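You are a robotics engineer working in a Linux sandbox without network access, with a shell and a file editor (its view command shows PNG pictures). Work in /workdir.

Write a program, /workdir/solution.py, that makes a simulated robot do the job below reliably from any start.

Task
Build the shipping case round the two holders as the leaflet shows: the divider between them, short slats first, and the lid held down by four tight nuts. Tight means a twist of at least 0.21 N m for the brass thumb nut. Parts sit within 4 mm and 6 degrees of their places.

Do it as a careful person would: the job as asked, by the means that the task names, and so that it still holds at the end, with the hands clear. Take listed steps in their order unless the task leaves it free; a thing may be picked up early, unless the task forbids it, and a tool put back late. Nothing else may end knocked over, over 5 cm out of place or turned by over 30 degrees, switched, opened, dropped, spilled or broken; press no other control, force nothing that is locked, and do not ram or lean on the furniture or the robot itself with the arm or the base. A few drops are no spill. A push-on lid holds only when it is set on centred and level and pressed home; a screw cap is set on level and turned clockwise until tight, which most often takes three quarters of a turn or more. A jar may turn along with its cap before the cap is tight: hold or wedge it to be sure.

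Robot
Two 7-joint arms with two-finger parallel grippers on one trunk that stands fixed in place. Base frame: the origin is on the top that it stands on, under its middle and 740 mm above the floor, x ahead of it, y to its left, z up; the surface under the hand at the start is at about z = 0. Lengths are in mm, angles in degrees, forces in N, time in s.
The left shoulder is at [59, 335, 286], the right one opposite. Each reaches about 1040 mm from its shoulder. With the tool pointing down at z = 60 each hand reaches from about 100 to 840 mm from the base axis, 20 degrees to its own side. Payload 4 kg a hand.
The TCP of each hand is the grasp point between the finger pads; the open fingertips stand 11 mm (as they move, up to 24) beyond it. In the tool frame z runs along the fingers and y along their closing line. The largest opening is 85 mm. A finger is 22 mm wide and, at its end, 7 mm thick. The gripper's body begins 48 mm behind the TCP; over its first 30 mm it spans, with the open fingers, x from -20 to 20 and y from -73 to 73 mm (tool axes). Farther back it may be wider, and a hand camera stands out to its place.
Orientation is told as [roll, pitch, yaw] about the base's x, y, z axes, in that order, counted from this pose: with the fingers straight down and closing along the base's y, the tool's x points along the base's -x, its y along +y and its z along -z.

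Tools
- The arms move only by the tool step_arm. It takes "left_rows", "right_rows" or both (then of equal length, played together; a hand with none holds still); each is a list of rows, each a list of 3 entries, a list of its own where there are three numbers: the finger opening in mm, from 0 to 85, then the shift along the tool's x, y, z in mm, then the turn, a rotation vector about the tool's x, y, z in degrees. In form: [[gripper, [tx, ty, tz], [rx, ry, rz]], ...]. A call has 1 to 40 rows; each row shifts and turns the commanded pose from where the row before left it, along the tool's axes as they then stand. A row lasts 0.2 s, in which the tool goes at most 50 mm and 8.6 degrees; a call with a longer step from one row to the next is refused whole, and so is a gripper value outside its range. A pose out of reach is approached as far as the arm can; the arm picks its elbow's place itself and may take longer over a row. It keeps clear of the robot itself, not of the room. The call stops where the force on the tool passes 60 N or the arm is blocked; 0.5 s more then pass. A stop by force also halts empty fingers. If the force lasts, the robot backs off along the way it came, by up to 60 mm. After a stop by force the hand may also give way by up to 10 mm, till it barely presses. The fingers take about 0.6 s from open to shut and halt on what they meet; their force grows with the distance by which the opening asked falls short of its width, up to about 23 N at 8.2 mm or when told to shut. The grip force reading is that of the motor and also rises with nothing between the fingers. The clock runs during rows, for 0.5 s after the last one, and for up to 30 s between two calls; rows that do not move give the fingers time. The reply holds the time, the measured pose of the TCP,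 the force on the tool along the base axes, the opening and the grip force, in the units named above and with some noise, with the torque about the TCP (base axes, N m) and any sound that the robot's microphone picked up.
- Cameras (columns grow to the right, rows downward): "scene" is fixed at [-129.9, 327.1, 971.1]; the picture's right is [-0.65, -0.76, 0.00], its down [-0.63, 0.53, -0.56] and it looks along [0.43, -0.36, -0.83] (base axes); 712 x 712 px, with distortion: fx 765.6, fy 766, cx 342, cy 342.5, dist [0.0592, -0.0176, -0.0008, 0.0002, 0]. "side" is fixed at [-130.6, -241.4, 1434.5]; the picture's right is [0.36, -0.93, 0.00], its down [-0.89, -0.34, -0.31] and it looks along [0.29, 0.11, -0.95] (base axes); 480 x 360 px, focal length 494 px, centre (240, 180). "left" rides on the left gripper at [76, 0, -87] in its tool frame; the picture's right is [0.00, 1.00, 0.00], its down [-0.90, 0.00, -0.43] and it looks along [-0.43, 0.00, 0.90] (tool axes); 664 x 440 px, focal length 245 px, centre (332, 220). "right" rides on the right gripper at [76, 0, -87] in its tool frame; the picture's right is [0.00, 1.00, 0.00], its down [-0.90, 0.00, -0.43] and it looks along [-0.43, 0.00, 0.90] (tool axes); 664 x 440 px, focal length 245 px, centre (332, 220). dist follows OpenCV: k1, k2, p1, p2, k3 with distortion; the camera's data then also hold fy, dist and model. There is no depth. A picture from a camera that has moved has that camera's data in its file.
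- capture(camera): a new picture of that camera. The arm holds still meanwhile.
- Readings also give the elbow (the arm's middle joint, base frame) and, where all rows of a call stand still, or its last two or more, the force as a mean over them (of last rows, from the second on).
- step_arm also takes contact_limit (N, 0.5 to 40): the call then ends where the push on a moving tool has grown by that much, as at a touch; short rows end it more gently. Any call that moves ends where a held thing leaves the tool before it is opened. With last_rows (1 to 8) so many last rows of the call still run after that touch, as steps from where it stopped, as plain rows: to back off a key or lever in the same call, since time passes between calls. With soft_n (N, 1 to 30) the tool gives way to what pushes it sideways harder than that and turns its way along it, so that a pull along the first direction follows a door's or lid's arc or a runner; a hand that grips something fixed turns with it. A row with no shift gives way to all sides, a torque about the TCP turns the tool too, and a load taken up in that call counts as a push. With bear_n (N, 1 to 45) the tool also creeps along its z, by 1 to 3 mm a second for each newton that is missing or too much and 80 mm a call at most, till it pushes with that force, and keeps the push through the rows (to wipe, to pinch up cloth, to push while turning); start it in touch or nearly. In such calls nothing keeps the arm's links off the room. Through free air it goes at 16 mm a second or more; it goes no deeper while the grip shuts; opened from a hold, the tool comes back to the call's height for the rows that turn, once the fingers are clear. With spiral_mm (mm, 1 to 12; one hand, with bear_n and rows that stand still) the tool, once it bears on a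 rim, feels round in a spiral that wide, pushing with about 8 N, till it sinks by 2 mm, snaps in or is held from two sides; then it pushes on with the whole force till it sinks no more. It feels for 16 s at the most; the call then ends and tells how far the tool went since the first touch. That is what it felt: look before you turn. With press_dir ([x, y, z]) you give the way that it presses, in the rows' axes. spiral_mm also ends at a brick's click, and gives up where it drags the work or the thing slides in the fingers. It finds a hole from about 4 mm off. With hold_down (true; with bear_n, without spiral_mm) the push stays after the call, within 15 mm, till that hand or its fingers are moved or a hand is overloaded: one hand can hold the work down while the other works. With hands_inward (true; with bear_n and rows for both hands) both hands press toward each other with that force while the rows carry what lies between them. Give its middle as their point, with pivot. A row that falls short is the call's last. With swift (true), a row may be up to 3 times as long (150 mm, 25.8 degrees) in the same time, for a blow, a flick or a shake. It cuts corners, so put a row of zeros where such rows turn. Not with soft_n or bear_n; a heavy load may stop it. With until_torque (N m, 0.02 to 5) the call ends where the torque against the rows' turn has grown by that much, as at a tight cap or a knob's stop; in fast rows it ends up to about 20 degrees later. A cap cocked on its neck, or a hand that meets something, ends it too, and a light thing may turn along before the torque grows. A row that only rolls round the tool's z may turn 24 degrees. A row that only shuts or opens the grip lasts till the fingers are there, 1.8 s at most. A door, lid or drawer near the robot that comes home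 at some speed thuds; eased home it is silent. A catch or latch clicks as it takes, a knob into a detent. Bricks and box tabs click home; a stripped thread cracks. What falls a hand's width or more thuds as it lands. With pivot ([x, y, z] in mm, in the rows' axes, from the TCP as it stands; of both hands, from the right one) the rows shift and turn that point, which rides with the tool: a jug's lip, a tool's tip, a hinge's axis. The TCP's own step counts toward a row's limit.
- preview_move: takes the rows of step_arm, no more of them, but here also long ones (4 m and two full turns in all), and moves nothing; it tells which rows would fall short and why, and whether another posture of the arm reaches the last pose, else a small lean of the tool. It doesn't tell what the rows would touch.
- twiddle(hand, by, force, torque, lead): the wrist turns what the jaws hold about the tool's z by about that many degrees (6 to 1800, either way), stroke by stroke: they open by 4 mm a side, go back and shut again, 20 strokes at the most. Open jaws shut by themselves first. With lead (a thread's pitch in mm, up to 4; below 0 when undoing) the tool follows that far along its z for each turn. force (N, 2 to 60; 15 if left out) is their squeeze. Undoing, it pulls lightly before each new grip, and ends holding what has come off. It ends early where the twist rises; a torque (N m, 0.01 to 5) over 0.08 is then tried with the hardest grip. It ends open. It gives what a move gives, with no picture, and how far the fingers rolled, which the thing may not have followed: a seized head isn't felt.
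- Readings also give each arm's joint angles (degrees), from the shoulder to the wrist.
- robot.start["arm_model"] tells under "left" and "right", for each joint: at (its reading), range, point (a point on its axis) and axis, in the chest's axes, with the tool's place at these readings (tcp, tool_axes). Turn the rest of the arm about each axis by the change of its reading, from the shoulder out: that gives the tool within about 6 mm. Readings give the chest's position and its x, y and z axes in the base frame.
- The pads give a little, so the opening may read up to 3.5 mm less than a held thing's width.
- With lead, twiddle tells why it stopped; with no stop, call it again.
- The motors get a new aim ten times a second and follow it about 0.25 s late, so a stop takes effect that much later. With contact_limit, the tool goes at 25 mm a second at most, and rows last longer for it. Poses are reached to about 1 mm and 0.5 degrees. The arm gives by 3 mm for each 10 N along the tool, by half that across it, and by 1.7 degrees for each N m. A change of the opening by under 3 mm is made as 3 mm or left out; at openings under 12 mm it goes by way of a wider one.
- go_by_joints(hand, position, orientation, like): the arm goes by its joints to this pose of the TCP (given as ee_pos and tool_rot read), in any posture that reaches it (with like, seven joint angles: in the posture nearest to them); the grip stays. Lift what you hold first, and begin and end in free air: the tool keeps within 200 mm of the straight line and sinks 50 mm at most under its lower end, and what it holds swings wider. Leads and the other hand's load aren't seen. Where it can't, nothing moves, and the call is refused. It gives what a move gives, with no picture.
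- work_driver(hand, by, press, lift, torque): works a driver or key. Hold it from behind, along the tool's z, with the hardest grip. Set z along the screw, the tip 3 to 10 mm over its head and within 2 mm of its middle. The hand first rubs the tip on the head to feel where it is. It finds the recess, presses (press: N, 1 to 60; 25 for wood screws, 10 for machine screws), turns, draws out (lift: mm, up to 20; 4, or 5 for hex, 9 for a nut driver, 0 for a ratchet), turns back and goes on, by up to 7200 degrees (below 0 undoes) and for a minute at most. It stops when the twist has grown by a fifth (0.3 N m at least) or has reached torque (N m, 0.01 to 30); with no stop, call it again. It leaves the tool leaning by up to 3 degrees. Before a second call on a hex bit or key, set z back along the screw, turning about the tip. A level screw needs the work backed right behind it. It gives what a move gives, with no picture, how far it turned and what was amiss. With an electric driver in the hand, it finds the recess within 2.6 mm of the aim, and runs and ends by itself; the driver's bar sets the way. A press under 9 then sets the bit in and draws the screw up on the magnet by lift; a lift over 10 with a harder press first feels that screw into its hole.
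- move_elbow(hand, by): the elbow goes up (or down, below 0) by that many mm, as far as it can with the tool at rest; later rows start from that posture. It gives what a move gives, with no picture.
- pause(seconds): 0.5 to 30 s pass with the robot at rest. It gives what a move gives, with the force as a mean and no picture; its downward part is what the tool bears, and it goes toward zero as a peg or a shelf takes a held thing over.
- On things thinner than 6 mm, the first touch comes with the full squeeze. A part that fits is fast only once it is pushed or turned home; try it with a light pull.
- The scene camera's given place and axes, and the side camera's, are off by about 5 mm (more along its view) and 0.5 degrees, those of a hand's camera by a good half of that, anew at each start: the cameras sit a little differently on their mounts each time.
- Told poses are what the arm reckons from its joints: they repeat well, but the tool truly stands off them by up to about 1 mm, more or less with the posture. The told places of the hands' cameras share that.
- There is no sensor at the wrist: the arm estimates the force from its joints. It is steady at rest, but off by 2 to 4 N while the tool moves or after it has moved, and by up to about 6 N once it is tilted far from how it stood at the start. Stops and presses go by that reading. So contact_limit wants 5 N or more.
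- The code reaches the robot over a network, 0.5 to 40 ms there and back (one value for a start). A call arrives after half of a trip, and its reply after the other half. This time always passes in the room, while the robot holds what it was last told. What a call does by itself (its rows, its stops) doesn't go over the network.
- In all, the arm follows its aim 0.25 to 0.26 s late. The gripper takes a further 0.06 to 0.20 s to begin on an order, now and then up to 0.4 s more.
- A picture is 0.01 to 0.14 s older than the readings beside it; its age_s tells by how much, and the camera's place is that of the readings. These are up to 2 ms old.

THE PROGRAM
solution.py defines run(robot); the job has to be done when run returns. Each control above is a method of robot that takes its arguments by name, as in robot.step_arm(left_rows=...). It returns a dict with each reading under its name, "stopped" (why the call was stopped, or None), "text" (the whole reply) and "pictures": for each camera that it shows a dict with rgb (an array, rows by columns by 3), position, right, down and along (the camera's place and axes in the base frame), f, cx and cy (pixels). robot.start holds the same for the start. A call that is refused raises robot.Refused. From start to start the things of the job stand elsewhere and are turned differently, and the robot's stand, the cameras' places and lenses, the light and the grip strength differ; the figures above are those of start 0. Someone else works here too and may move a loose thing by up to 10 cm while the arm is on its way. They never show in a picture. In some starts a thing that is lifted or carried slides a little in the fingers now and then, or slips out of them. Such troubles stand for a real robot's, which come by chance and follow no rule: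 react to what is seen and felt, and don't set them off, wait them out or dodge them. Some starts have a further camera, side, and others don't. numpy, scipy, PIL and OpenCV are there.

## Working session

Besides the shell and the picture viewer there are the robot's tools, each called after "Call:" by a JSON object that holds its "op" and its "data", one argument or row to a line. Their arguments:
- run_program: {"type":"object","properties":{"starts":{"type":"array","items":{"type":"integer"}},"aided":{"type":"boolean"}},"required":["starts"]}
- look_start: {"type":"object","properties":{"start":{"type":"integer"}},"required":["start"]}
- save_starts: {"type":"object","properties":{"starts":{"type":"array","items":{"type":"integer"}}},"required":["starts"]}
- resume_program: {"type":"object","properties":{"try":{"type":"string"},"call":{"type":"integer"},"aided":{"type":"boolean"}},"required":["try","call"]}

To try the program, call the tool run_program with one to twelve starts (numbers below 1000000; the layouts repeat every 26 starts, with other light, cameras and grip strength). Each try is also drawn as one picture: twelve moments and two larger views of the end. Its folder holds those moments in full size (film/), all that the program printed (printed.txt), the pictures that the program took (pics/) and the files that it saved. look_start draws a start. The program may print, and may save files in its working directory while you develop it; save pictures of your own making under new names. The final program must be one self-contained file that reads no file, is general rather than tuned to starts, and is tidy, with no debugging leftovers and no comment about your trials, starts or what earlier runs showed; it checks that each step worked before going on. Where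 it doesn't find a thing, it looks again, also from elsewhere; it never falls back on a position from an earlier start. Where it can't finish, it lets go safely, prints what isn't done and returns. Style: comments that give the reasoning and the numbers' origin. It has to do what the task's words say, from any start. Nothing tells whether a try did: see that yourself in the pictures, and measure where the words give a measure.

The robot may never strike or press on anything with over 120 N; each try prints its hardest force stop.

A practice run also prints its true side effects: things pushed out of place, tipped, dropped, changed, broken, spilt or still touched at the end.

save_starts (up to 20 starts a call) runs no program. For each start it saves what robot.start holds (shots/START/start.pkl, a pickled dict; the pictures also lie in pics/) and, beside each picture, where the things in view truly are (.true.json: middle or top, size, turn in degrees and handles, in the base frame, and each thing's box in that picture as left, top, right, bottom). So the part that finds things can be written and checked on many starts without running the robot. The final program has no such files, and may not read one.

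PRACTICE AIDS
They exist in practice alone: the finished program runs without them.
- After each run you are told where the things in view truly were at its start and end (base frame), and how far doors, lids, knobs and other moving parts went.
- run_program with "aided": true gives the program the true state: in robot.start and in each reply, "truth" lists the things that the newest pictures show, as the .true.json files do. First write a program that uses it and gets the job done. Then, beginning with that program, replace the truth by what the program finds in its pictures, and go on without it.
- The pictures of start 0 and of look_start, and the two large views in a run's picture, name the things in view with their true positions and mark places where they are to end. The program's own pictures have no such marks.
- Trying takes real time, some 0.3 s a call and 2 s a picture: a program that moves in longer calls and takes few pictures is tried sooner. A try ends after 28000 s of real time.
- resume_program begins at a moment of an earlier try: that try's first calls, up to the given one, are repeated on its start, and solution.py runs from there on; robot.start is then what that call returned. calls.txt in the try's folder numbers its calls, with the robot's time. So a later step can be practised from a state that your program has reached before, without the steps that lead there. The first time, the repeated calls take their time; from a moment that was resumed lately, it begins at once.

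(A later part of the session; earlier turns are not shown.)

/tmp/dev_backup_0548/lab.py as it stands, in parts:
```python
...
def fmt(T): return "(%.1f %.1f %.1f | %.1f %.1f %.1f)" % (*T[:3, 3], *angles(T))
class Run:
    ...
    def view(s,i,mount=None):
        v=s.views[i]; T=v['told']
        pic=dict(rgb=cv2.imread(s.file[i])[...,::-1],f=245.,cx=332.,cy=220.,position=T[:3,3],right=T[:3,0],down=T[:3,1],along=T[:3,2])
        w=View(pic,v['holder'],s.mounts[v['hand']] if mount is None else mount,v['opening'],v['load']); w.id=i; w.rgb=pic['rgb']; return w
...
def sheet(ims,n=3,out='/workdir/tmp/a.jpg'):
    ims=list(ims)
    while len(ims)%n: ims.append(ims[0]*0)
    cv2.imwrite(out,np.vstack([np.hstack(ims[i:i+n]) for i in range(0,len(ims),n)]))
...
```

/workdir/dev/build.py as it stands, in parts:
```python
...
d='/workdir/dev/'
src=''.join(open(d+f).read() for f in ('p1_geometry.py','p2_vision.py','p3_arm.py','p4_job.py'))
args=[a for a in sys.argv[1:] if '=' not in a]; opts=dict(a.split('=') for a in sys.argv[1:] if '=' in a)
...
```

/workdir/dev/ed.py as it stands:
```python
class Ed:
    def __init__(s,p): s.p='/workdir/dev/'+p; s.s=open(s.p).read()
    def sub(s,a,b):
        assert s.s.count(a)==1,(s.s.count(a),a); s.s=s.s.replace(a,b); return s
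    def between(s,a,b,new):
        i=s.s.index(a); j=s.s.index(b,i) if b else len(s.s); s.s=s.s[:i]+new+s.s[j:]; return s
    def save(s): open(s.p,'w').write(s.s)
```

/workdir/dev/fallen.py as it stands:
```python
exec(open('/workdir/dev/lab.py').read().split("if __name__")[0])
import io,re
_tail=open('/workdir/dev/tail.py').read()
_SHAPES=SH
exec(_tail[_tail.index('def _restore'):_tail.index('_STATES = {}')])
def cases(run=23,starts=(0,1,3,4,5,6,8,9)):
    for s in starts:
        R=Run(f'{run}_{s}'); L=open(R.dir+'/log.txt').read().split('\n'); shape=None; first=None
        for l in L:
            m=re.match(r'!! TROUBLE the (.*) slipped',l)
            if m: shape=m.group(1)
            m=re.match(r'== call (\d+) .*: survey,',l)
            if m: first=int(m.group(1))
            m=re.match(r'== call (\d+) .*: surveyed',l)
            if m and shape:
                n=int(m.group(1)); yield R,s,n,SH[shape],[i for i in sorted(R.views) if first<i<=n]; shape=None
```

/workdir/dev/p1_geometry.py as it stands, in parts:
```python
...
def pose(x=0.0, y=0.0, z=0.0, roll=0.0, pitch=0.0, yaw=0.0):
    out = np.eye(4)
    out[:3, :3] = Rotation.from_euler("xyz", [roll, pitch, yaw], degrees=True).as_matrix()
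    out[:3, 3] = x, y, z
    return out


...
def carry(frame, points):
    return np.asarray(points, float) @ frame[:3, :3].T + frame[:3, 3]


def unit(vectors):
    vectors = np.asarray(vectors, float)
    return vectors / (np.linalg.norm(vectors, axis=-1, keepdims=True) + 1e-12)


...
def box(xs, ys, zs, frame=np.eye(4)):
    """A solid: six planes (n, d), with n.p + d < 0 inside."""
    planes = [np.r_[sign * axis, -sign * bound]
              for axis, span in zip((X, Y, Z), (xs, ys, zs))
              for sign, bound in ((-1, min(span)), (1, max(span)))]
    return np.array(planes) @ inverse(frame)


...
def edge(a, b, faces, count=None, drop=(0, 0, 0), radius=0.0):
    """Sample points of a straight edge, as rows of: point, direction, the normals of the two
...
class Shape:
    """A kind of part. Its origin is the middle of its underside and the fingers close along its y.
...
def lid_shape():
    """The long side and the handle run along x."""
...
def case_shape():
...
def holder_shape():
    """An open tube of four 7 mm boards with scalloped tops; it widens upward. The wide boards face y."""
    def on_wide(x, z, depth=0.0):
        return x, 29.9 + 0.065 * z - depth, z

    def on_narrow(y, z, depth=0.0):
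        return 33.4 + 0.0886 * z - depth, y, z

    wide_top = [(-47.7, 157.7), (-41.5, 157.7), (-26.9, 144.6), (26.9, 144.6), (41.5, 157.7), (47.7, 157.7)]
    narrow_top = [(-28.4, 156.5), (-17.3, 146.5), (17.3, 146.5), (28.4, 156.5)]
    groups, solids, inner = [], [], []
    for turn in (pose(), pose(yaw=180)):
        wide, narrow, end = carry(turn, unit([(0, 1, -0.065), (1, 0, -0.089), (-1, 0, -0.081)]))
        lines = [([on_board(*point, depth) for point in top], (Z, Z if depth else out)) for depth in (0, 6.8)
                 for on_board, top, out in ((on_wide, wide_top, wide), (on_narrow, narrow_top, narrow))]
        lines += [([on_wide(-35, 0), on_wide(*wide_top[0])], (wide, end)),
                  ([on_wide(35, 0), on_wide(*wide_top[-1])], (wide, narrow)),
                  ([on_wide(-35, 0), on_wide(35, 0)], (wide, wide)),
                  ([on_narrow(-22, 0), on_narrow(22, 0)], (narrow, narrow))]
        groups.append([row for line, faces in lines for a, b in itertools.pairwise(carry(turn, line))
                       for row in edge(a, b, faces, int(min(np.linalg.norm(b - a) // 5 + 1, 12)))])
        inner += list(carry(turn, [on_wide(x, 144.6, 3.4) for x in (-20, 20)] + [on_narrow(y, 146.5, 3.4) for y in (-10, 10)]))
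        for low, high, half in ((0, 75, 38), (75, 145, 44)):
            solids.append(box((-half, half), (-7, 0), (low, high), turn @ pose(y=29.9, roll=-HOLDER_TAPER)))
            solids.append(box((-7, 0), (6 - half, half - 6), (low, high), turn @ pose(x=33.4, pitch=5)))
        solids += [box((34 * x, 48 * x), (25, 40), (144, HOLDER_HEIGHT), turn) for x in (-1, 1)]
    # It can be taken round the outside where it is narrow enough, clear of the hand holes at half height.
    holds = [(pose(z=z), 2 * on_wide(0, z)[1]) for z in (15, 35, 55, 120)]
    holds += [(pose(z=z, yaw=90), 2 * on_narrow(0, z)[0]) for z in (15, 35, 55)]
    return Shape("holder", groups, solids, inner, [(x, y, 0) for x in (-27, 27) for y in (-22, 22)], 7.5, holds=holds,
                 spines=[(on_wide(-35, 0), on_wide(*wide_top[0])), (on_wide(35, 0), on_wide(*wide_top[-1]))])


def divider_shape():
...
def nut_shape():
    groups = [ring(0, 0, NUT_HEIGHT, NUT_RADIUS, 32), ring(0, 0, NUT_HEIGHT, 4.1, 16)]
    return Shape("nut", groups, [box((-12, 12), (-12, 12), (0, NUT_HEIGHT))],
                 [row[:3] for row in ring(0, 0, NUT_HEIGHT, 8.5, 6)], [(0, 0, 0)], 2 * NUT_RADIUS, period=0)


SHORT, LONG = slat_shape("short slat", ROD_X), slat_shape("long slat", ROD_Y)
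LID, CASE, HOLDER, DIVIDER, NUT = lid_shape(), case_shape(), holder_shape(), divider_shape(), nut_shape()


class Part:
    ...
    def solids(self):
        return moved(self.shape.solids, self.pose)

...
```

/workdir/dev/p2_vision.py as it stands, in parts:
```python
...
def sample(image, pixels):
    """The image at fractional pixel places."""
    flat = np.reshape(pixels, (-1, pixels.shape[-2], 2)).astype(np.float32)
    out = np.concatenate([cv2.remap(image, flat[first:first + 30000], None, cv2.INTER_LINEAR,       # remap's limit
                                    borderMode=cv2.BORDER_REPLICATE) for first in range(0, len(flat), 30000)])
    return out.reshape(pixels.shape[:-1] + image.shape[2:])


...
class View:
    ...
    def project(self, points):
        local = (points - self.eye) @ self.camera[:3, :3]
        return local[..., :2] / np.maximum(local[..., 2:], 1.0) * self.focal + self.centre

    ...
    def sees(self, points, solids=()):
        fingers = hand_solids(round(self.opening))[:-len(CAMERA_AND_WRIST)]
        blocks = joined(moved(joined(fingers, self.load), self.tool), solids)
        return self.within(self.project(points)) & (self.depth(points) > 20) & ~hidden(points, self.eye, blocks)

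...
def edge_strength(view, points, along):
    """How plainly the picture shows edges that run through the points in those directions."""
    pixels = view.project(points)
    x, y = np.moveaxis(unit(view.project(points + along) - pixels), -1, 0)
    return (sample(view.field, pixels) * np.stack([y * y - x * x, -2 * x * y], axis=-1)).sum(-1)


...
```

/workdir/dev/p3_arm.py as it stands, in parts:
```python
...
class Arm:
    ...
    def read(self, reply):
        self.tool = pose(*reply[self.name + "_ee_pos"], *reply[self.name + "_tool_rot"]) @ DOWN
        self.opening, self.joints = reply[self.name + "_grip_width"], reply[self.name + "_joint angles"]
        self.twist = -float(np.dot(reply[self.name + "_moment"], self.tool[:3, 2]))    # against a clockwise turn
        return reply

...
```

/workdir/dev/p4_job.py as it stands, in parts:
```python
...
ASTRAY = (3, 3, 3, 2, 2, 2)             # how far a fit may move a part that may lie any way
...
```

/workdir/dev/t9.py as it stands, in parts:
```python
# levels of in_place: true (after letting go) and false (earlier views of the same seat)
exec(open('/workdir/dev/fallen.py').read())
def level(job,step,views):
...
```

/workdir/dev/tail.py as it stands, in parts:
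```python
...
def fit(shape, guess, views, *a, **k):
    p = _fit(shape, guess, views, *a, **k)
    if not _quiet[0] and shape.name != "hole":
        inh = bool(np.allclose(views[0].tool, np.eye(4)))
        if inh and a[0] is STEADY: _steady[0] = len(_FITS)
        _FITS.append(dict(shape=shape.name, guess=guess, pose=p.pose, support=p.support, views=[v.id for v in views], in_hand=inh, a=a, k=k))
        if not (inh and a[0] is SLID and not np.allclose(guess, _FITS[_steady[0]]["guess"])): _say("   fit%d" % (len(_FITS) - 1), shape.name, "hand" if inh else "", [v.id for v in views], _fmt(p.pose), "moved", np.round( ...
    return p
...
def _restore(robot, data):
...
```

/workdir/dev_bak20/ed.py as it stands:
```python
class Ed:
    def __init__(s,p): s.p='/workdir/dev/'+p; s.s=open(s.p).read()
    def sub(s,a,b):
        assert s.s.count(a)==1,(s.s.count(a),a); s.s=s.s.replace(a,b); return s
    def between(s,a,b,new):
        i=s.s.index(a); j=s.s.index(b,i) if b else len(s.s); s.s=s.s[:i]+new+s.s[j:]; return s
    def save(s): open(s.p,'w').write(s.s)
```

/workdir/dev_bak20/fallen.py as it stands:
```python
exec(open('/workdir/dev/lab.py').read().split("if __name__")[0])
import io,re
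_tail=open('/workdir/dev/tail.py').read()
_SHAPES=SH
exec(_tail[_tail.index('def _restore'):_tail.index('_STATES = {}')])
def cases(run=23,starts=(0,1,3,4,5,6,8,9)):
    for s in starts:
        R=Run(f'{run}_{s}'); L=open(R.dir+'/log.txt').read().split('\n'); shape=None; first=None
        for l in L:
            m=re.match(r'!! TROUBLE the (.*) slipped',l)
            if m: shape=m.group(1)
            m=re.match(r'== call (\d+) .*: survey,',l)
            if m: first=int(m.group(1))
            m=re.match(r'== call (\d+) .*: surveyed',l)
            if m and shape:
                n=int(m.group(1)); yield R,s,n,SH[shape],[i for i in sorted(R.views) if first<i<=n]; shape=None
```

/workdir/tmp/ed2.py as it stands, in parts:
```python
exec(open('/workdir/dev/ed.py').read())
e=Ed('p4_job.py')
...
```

View /workdir/tmp/a.jpg

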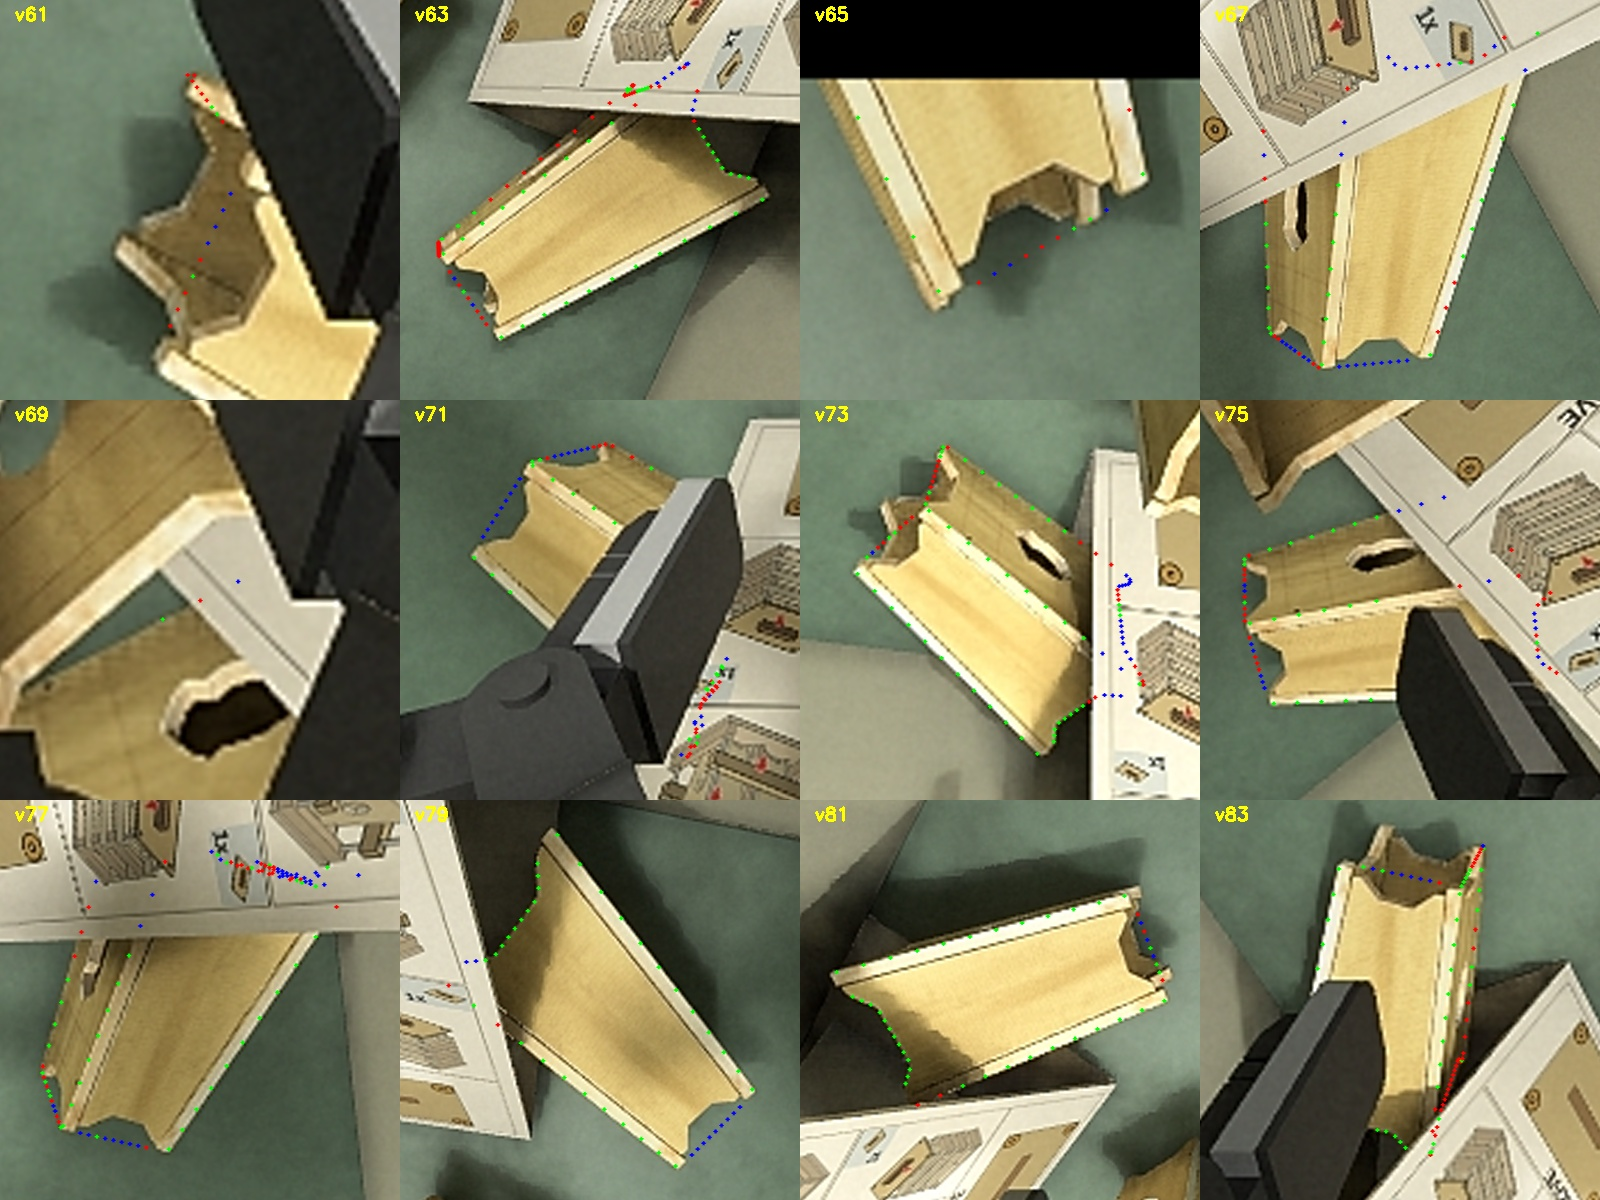

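```bash
cd /workdir && cat > tmp/x.py <<'EOF'
exec(open('/workdir/dev/fallen.py').read())
def scan(views,a,b,axes,rng):
    best=[]
    P=np.linspace(a,b,30); d=unit(np.subtract(b,a))
    G=np.array([np.array(o)@axes for o in itertools.product(*rng)])
    pts=P[None]+G[:,None]
    s=sum(np.maximum(edge_strength(v,pts,d).mean(1),0)**2 for v in views)
    O=list(itertools.product(*rng)); k=np.argsort(-s); out=[]
    for i in k[:400]:
        if all(np.abs(np.subtract(O[i],o[0])).max()>3 for o in out): out.append((O[i],s[i]))
        if len(out)==3: break
    return ' '.join('(%.0f %.0f):%.1f'%(*o,s) for o,s in out)
for name in ('24_5','24_0','24_1','24_4','20_11','20_12','20_14','19_9'):
    R=Run(name); job=_restore(None,R.states[26]); views=[R.view(i) for i in sorted(R.views) if i<=26]
    x,y=job.case.pose[:2,3]; F=pose(x+97,y,pitch=30); n,u=F[:3,0],F[:3,2]
    print(name,'case',fmt(job.case.pose))
    for s in (-1,1): print('  side',s,scan(views,carry(F,(0,s*220,20)),carry(F,(0,s*220,200)),np.array([n,s*Y]),(np.arange(-20,21.),np.arange(-30,60.))))
    print('  bottom',scan(views,carry(F,(0,-200,0)),carry(F,(0,200,0)),np.array([X,Z]),(np.arange(-25,26.),np.arange(-2,6.))))
EOF
python3 tmp/x.py
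```

```text
24_5 case (405.4 -11.4 0.6 | -0.2 -0.0 -0.0)
  side -1 (-7 36):1.8 (-3 36):1.3 (11 30):1.2
  side 1 (20 -30):0.7 (20 -26):0.1 (16 -30):0.1
  bottom (-2 4):2.2 (-1 0):2.0 (3 -2):1.1
24_0 case (404.7 -110.5 -0.0 | -0.1 0.1 0.0)
  side -1 (-5 -11):2.1 (-9 -12):1.4 (-1 -10):1.4
  side 1 (-5 -8):2.4 (-1 -8):1.9 (-9 -8):1.8
  bottom (-2 5):3.0 (-1 1):2.9 (3 -2):1.5Traceback (most recent call last):
  File "/workdir/tmp/x.py", line 14, in <module>
    R=Run(name); job=_restore(None,R.states[26]); views=[R.view(i) for i in sorted(R.views) if i<=26]
                                   ~~~~~~~~^^^^
KeyError: 26
```

```bash
cd /workdir && python3 - <<'EOF'
s=open('tmp/x.py').read()
s=s.replace("R=Run(name); job=_restore(None,R.states[26]); views=[R.view(i) for i in sorted(R.views) if i<=26]","R=Run(name); N=sorted(R.states)[2]; job=_restore(None,R.states[N]); views=[R.view(i) for i in sorted(R.views) if i<=N]")
s=s.replace("np.arange(-30,60.)","np.arange(-80,80.)").replace("('24_5','24_0','24_1','24_4','20_11','20_12','20_14','19_9')","('24_5','24_0','24_1','24_4','20_11','20_12','20_13','20_14','20_15','20_16','20_10','20_7','19_9','19_3','19_6','19_8','22_2')")
s=s.replace("    print('  bottom'","    if 0: print('  bottom'")
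open('tmp/x.py','w').write(s)
EOF
python3 tmp/x.py | paste - - -; grep -l leaflet shots/0/pics/*.json; python3 -c "
import json;d=json.load(open('/workdir/shots/0/pics/000_scene.true.json'));print(d.keys(),set(t['name'] for t in d['things']))"
```

```text
24_5 case (405.4 -11.4 0.6 | -0.2 -0.0 -0.0)	  side -1 (-7 36):1.8 (-3 36):1.3 (11 30):1.2	  side 1 (-4 -55):2.8 (0 -57):1.8 (-8 -57):1.4
24_0 case (404.7 -110.5 -0.0 | -0.1 0.1 0.0)	  side -1 (-5 -11):2.1 (-9 -12):1.4 (-1 -10):1.4	  side 1 (-5 -8):2.4 (-1 -8):1.9 (-9 -8):1.8
24_1 case (397.6 5.1 -0.1 | -0.2 0.0 2.7)	  side -1 (-1 5):2.9 (3 5):1.8 (-5 4):1.6	  side 1 (-1 -25):3.3 (3 -26):1.9 (-5 -26):1.6
24_4 case (405.8 -61.2 0.2 | -0.1 0.0 0.0)	  side -1 (-7 -10):1.8 (7 -16):1.1 (-11 -11):1.1	  side 1 (-7 -9):2.9 (-3 -10):1.6 (-11 -9):1.3
20_11 case (399.9 -102.4 -0.4 | 0.0 -0.0 -1.4)	  side -1 (-2 -2):1.5 (2 0):1.0 (13 -4):0.9	  side 1 (0 -16):2.3 (-4 -16):1.6 (11 -17):1.6
20_12 case (401.3 6.9 -0.3 | -0.0 0.1 -0.6)	  side -1 (-4 23):2.9 (0 23):1.9 (-8 21):1.7	  side 1 (2 -43):3.4 (6 -44):2.1 (-2 -43):1.8
20_13 case (404.9 -60.1 -0.3 | 0.0 0.1 -0.0)	  side -1 (-6 4):2.0 (-2 5):1.3 (-10 4):1.2	  side 1 (2 -23):2.9 (6 -24):1.8 (-2 -23):1.7
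20_14 case (394.9 84.2 0.1 | -0.1 -0.1 0.3)	  side -1 (1 -15):2.3 (5 -16):1.6 (-3 -16):1.6	  side 1 (2 -4):1.6 (16 -8):1.2 (-2 -5):1.1
20_15 case (405.5 -111.5 0.2 | -0.3 0.1 0.0)	  side -1 (-2 -2):1.9 (2 0):1.4 (-6 -3):1.2	  side 1 (2 -16):2.1 (6 -16):1.8 (14 -17):1.7
20_16 case (399.6 -113.0 0.1 | -0.2 0.0 -1.8)	  side -1 (-2 -12):1.7 (2 -10):1.0 (11 -5):0.9	  side 1 (-2 -7):2.9 (2 -7):2.0 (9 -8):1.9
20_10 case (404.1 -110.3 -0.5 | -0.3 0.2 0.0)	  side -1 (-6 -11):2.0 (-2 -9):1.3 (-10 -12):1.3	  side 1 (-7 -8):2.7 (-3 -9):1.9 (-11 -9):1.8
20_7 case (405.1 -61.4 -0.2 | -0.1 0.1 0.0)	  side -1 (-6 -11):2.0 (-10 -12):1.3 (9 -16):1.2	  side 1 (-7 -8):2.9 (-3 -10):2.0 (-11 -10):1.5
19_9 case (405.0 90.1 0.2 | -0.1 0.1 0.0)	  side -1 (-5 43):2.5 (-1 42):1.7 (-9 42):1.6	  side 1 (-2 -61):2.7 (2 -61):2.0 (-6 -63):1.7
19_3 case (399.2 -25.4 -0.1 | -0.2 0.1 1.5)	  side -1 (3 31):1.6 (19 26):1.1 (-1 29):1.0	  side 1 (7 -50):2.8 (11 -52):1.5 (3 -50):1.5
19_6 case (404.5 -10.0 -0.3 | -0.1 0.1 0.1)	  side -1 (-6 -10):3.4 (-2 -10):2.2 (-10 -10):2.1	  side 1 (-6 -9):3.6 (-10 -10):1.8 (-2 -10):1.7
19_8 case (404.4 -9.7 -0.8 | -0.0 0.1 0.1)	  side -1 (-5 -9):3.2 (-9 -9):2.2 (-1 -8):1.8	  side 1 (-6 -9):3.4 (-2 -8):1.9 (-10 -9):1.8
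22_2 case (404.4 90.2 -0.7 | -0.0 0.1 -0.1)	  side -1 (-6 -10):51.6 (-2 -14):43.6 (-9 -6):39.5	  side 1 (-9 -10):18.0 (-5 -10):12.8 (-16 -20):11.0
dict_keys(['time_s', 'things']) {'case floor', 'waxed holder', 'short slat', 'long slat', 'card divider'}
```

```bash
cd /workdir && cat > tmp/x.py <<'EOF'
exec(open('/workdir/dev/fallen.py').read())
ims=[]
for name,lo,hi,T in (('24_5',59,83,pose(542.0,-373.6,34.8,0,-83.9,-124.3)),('24_0',59,92,pose(427.7,-340.0,31.8,82.2,3.7,-136.9)),('24_1',59,92,pose(546.3,-360.0,30.6,85.5,2.1,-172.1))):
    R=Run(name); views=[R.view(i) for i in sorted(R.views) if lo<i<=hi]
    T=fit(HOLDER,T,views,ASTRAY).pose
    for turn in (pose(),pose(yaw=180)):
        for kind,on in (('w',lambda x,z:np.stack([x,29.9+.065*z,z],-1)),('n',lambda y,z:np.stack([33.4+.0886*z,y,z],-1))):
            u,z=np.meshgrid(np.arange(-40,40,.125),np.arange(30,-10,-.125)); P=carry(T@turn,on(u,z).reshape(-1,3)); nrm=(T@turn)[:3,1 if kind=='w' else 0]
            c=P.mean(0); sc=[(unit(v.eye-c)@nrm)/np.linalg.norm(v.eye-c)*v.sees(P[::997]).mean()**4 for v in views]; v=views[np.argmax(sc)]
            if max(sc)<.002: continue
            im=sample(v.image,v.project(P).reshape(*u.shape,2)).astype(np.uint8)[...,::-1].copy()
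            for k in range(0,640,40): cv2.line(im,(k,0),(k,320),(255,0,0) if k%80==0 else (255,200,200),1)
            for k in range(0,320,40): cv2.line(im,(0,k),(640,k),(0,0,255) if k==240 else (255,0,0),1)
            cv2.putText(im,'%s %s v%d'%(name,kind,v.id),(5,20),0,.7,(0,255,255),2); ims.append(im)
sheet(ims,2)
EOF
python3 tmp/x.py
```

```text
(no output)
```

View /workdir/tmp/a.jpg

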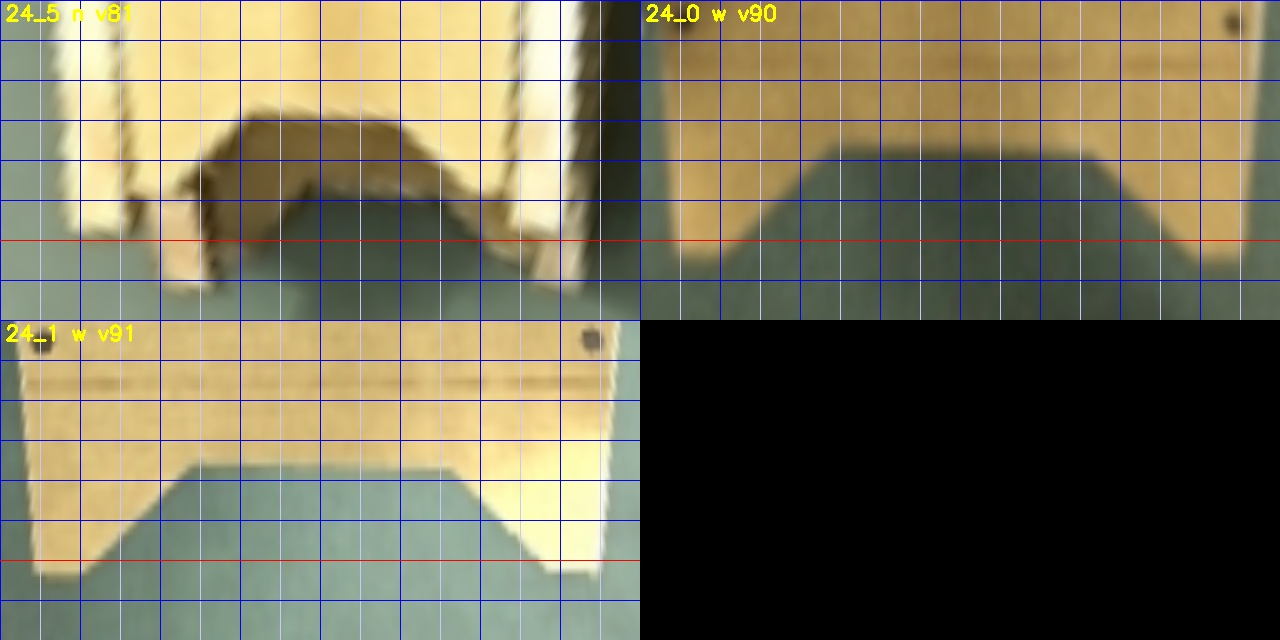

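```bash
cd /workdir && python3 - <<'EOF'
exec(open('/workdir/dev/ed.py').read())
e=Ed('p1_geometry.py')
e.sub('''    narrow_top = [(-28.4, 156.5), (-17.3, 146.5), (17.3, 146.5), (28.4, 156.5)]
''','''    narrow_top = [(-28.4, 156.5), (-17.3, 146.5), (17.3, 146.5), (28.4, 156.5)]
    wide_foot = [(-29, 0), (-16.3, 13.2), (16.3, 13.2), (29, 0)]
    narrow_foot = [(-19, 4), (-9.5, 14), (9.5, 14), (19, 4)]
''')
e.sub('''                  ([on_wide(-35, 0), on_wide(35, 0)], (wide, wide)),
                  ([on_narrow(-22, 0), on_narrow(22, 0)], (narrow, narrow))]
''','''                  ([on_wide(*point) for point in wide_foot], (wide, wide)),
                  ([on_narrow(*point) for point in narrow_foot], (narrow, narrow))]
''')
e.sub("four 7 mm boards with scalloped tops;","four 7 mm boards with notched ends;")
e.sub("for z in (15, 35, 55, 120)]","for z in (25, 40, 55, 120)]").sub("for z in (15, 35, 55)]","for z in (25, 40, 55)]")
e.sub('''SHORT, LONG = slat_shape''','''def leaflet_shape():
    """An A3 sheet on a board. It faces -x."""
    outline = [(0, -210, 297), (0, -210, 0), (0, 210, 0), (0, 210, 297)]
    return Shape("leaflet", [[row for a, b in itertools.pairwise(outline) for row in edge(a, b, (-X, -X))]],
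                 [box((-2, 5), (-214, 214), (0, 310))])


SHORT, LONG = slat_shape''')
e.sub('''LID, CASE, HOLDER, DIVIDER, NUT = lid_shape(), case_shape(), holder_shape(), divider_shape(), nut_shape()
''','''LID, CASE, HOLDER, DIVIDER, NUT = lid_shape(), case_shape(), holder_shape(), divider_shape(), nut_shape()
LEAFLET = leaflet_shape()
''').save()
EOF
python3 tmp/x.py; cat > tmp/y.py <<'EOF'
exec(open('/workdir/dev/fallen.py').read())
for name in ('24_5','24_0','24_1','24_4','20_11','20_12','20_13','20_14','20_15','20_16','20_10','20_7','19_9','19_3','19_6','19_8'):
    R=Run(name); N=sorted(R.states)[1]; job=_restore(None,R.states[N]); views=[R.view(i) for i in sorted(R.views) if i<=N]
    x,y=job.case.pose[:2,3]; t=time.time()
    F=sorted((fit(LEAFLET,pose(x+94,y+dy,pitch=30),views,(6,6,.1,.1,.5,1),job.case.solids(),(7,4,2.5,1.5,1.5)) for dy in range(-80,81,8)),key=lambda p:-p.support)
    G=[p for p in F if abs(p.pose[1,3]-F[0].pose[1,3])>4]
    print(name,'%.1fs'%(time.time()-t),*[fmt(pose(-x,-y)@p.pose)+'%.2f'%p.support for p in (F[0],G[0])])
EOF
python3 tmp/y.py
```

```text
24_5 0.3s (96.6 -47.2 -1.5 | -0.7 29.7 -1.4)0.63 (96.7 -38.1 -1.5 | -0.7 29.8 -1.4)0.63
24_0 0.4s (97.4 10.3 -2.0 | -0.6 30.1 -1.2)0.60 (95.4 1.3 -0.8 | 0.0 28.7 -0.1)0.58
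24_1 0.3s (100.8 -7.1 -3.9 | -0.5 29.4 -1.1)0.60 (100.9 -16.7 -4.0 | -0.1 28.7 -0.2)0.54
24_4 0.3s (92.5 0.3 0.9 | -0.0 29.5 -0.1)0.80 (95.0 9.3 -0.6 | -0.8 29.8 -1.5)0.62
20_11 0.4s (100.8 1.0 -3.9 | -0.7 29.6 -1.4)0.58 (99.4 -7.9 -3.1 | -0.2 29.1 -0.4)0.50
20_12 0.3s (100.6 -23.8 -3.8 | -0.9 30.1 -1.9)0.62 (98.4 -32.9 -2.5 | -0.2 29.8 -0.5)0.48
20_13 0.3s (99.1 -6.4 -2.9 | -1.0 29.8 -1.9)0.64 (98.7 -14.9 -2.7 | -0.8 29.0 -1.7)0.58
20_14 0.3s (103.8 5.6 -5.7 | 0.0 30.2 0.0)0.52 (103.5 16.9 -5.5 | -0.0 30.0 -0.1)0.50
20_15 0.3s (101.2 -7.1 -4.2 | -0.5 28.8 -1.1)0.58 (101.9 1.6 -4.5 | -1.0 29.3 -1.9)0.55
20_16 0.4s (100.2 10.5 -3.6 | -0.8 29.6 -1.5)0.59 (99.5 -2.3 -3.2 | 0.0 30.2 0.0)0.51
20_10 0.4s (92.8 0.4 0.8 | 0.2 29.1 0.2)0.68 (93.3 36.7 0.4 | -0.2 29.4 -0.3)0.58
20_7 0.4s (92.6 -0.1 0.9 | 0.1 29.1 0.2)0.67 (94.5 9.1 -0.3 | -0.6 29.7 -1.1)0.65
19_9 0.3s (96.8 -43.5 -1.6 | -0.6 29.7 -1.1)0.62 (95.2 -51.9 -0.7 | -0.0 29.4 -0.1)0.55
19_3 0.3s (106.8 -33.0 -7.4 | -0.6 28.9 -1.1)0.51 (106.9 -2.4 -7.4 | -0.5 29.1 -1.0)0.39
19_6 0.3s (92.3 -0.1 1.0 | 0.2 29.5 0.2)0.64 (94.4 11.4 -0.2 | -0.7 30.0 -1.4)0.61
19_8 0.3s (92.7 -0.8 0.8 | -0.1 29.3 -0.2)0.67 (94.7 9.5 -0.4 | -0.6 30.1 -1.1)0.64
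```

View /workdir/tmp/a.jpg

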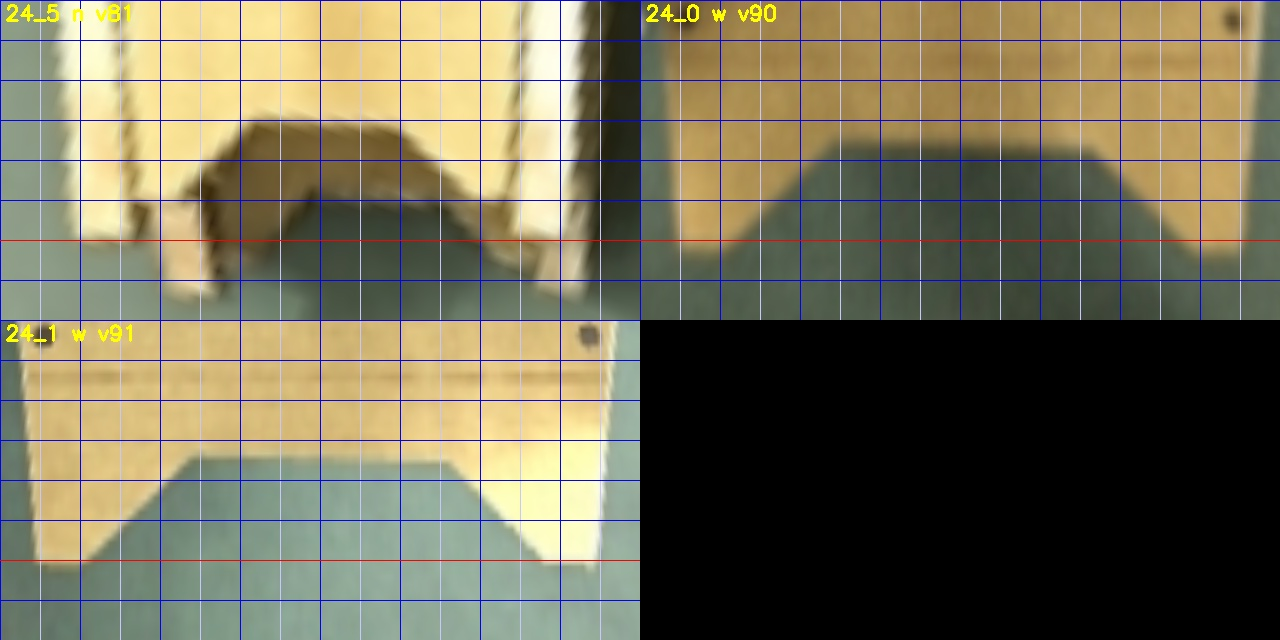

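```bash
cd /workdir && python3 - <<'EOF'
exec(open('/workdir/dev/ed.py').read())
e=Ed('p1_geometry.py')
e.between('def leaflet_shape','SHORT, LONG =','''def leaflet_shape():
    """An A3 sheet on a board that faces -x: its sides and its foot, and the printed frame 10 mm inside."""
    edges = [row for y, z in ((210, 0), (200, 10)) for a, b in itertools.pairwise([(-y, 290), (-y, z), (y, z), (y, 290)])
             for row in edge((0, *a), (0, *b), (-X, -X))]
    return Shape("leaflet", [edges], [box((-1, 5), (-214, 214), (-5, 310))])


''').save()
EOF
python3 tmp/y.py
```

```text
24_5 0.5s (94.6 -47.3 -0.3 | -0.1 29.1 -0.2)0.50 (95.1 -57.2 -0.6 | -0.2 29.3 -0.4)0.45
24_0 0.5s (95.6 1.4 -0.9 | 0.1 28.6 0.0)0.56 (96.0 -9.8 -1.1 | -0.4 29.2 -0.6)0.46
24_1 0.5s (94.6 -16.7 -0.4 | -0.0 30.3 -0.0)0.67 (94.5 -26.4 -0.3 | 0.1 30.3 0.1)0.48
24_4 0.5s (92.4 0.0 1.0 | -0.0 29.4 0.0)0.76 (92.5 -9.9 0.9 | -0.1 29.4 -0.0)0.58
20_11 0.5s (93.2 -7.9 0.4 | 0.0 30.7 0.0)0.56 (93.1 -17.6 0.5 | 0.1 30.6 0.1)0.45
20_12 0.5s (92.1 -42.9 1.1 | 0.5 30.4 0.7)0.38 (94.2 -33.5 -0.1 | 0.4 29.6 0.6)0.36
20_13 0.5s (95.8 -15.5 -1.0 | -0.1 29.3 -0.3)0.42 (97.2 -25.2 -1.8 | -0.3 29.0 -0.8)0.38
20_14 0.4s (97.0 4.7 -1.7 | -0.0 30.2 0.0)0.58 (95.8 -4.4 -1.0 | 0.5 29.7 0.9)0.40
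20_15 0.5s (94.9 -7.3 -0.6 | -0.3 30.3 -0.5)0.57 (94.4 -16.9 -0.3 | -0.0 30.0 -0.1)0.42
20_16 0.5s (92.7 1.1 0.7 | 0.0 30.5 0.1)0.60 (92.7 -8.6 0.7 | 0.1 30.4 0.2)0.46
20_10 0.5s (92.9 0.4 0.7 | 0.1 29.0 0.1)0.66 (93.0 -9.8 0.6 | 0.0 29.2 -0.0)0.55
20_7 0.5s (92.3 -0.3 1.0 | 0.2 29.0 0.3)0.64 (92.8 -10.5 0.7 | -0.1 29.2 -0.0)0.50
19_9 0.4s (95.3 -52.3 -0.7 | 0.1 29.3 0.1)0.48 (95.6 -62.0 -0.9 | -0.0 29.3 -0.1)0.39
19_3 0.5s (99.9 -41.0 -3.4 | -0.1 30.0 -0.4)0.59 (99.8 -50.9 -3.3 | -0.0 30.0 -0.3)0.46
19_6 0.5s (92.7 -0.1 0.8 | 0.2 29.4 0.1)0.50 (93.8 -10.3 0.1 | -0.4 29.8 -0.8)0.46
19_8 0.5s (92.8 -0.2 0.8 | 0.1 29.2 -0.1)0.70 (92.9 -10.8 0.6 | -0.1 29.1 -0.2)0.52
```

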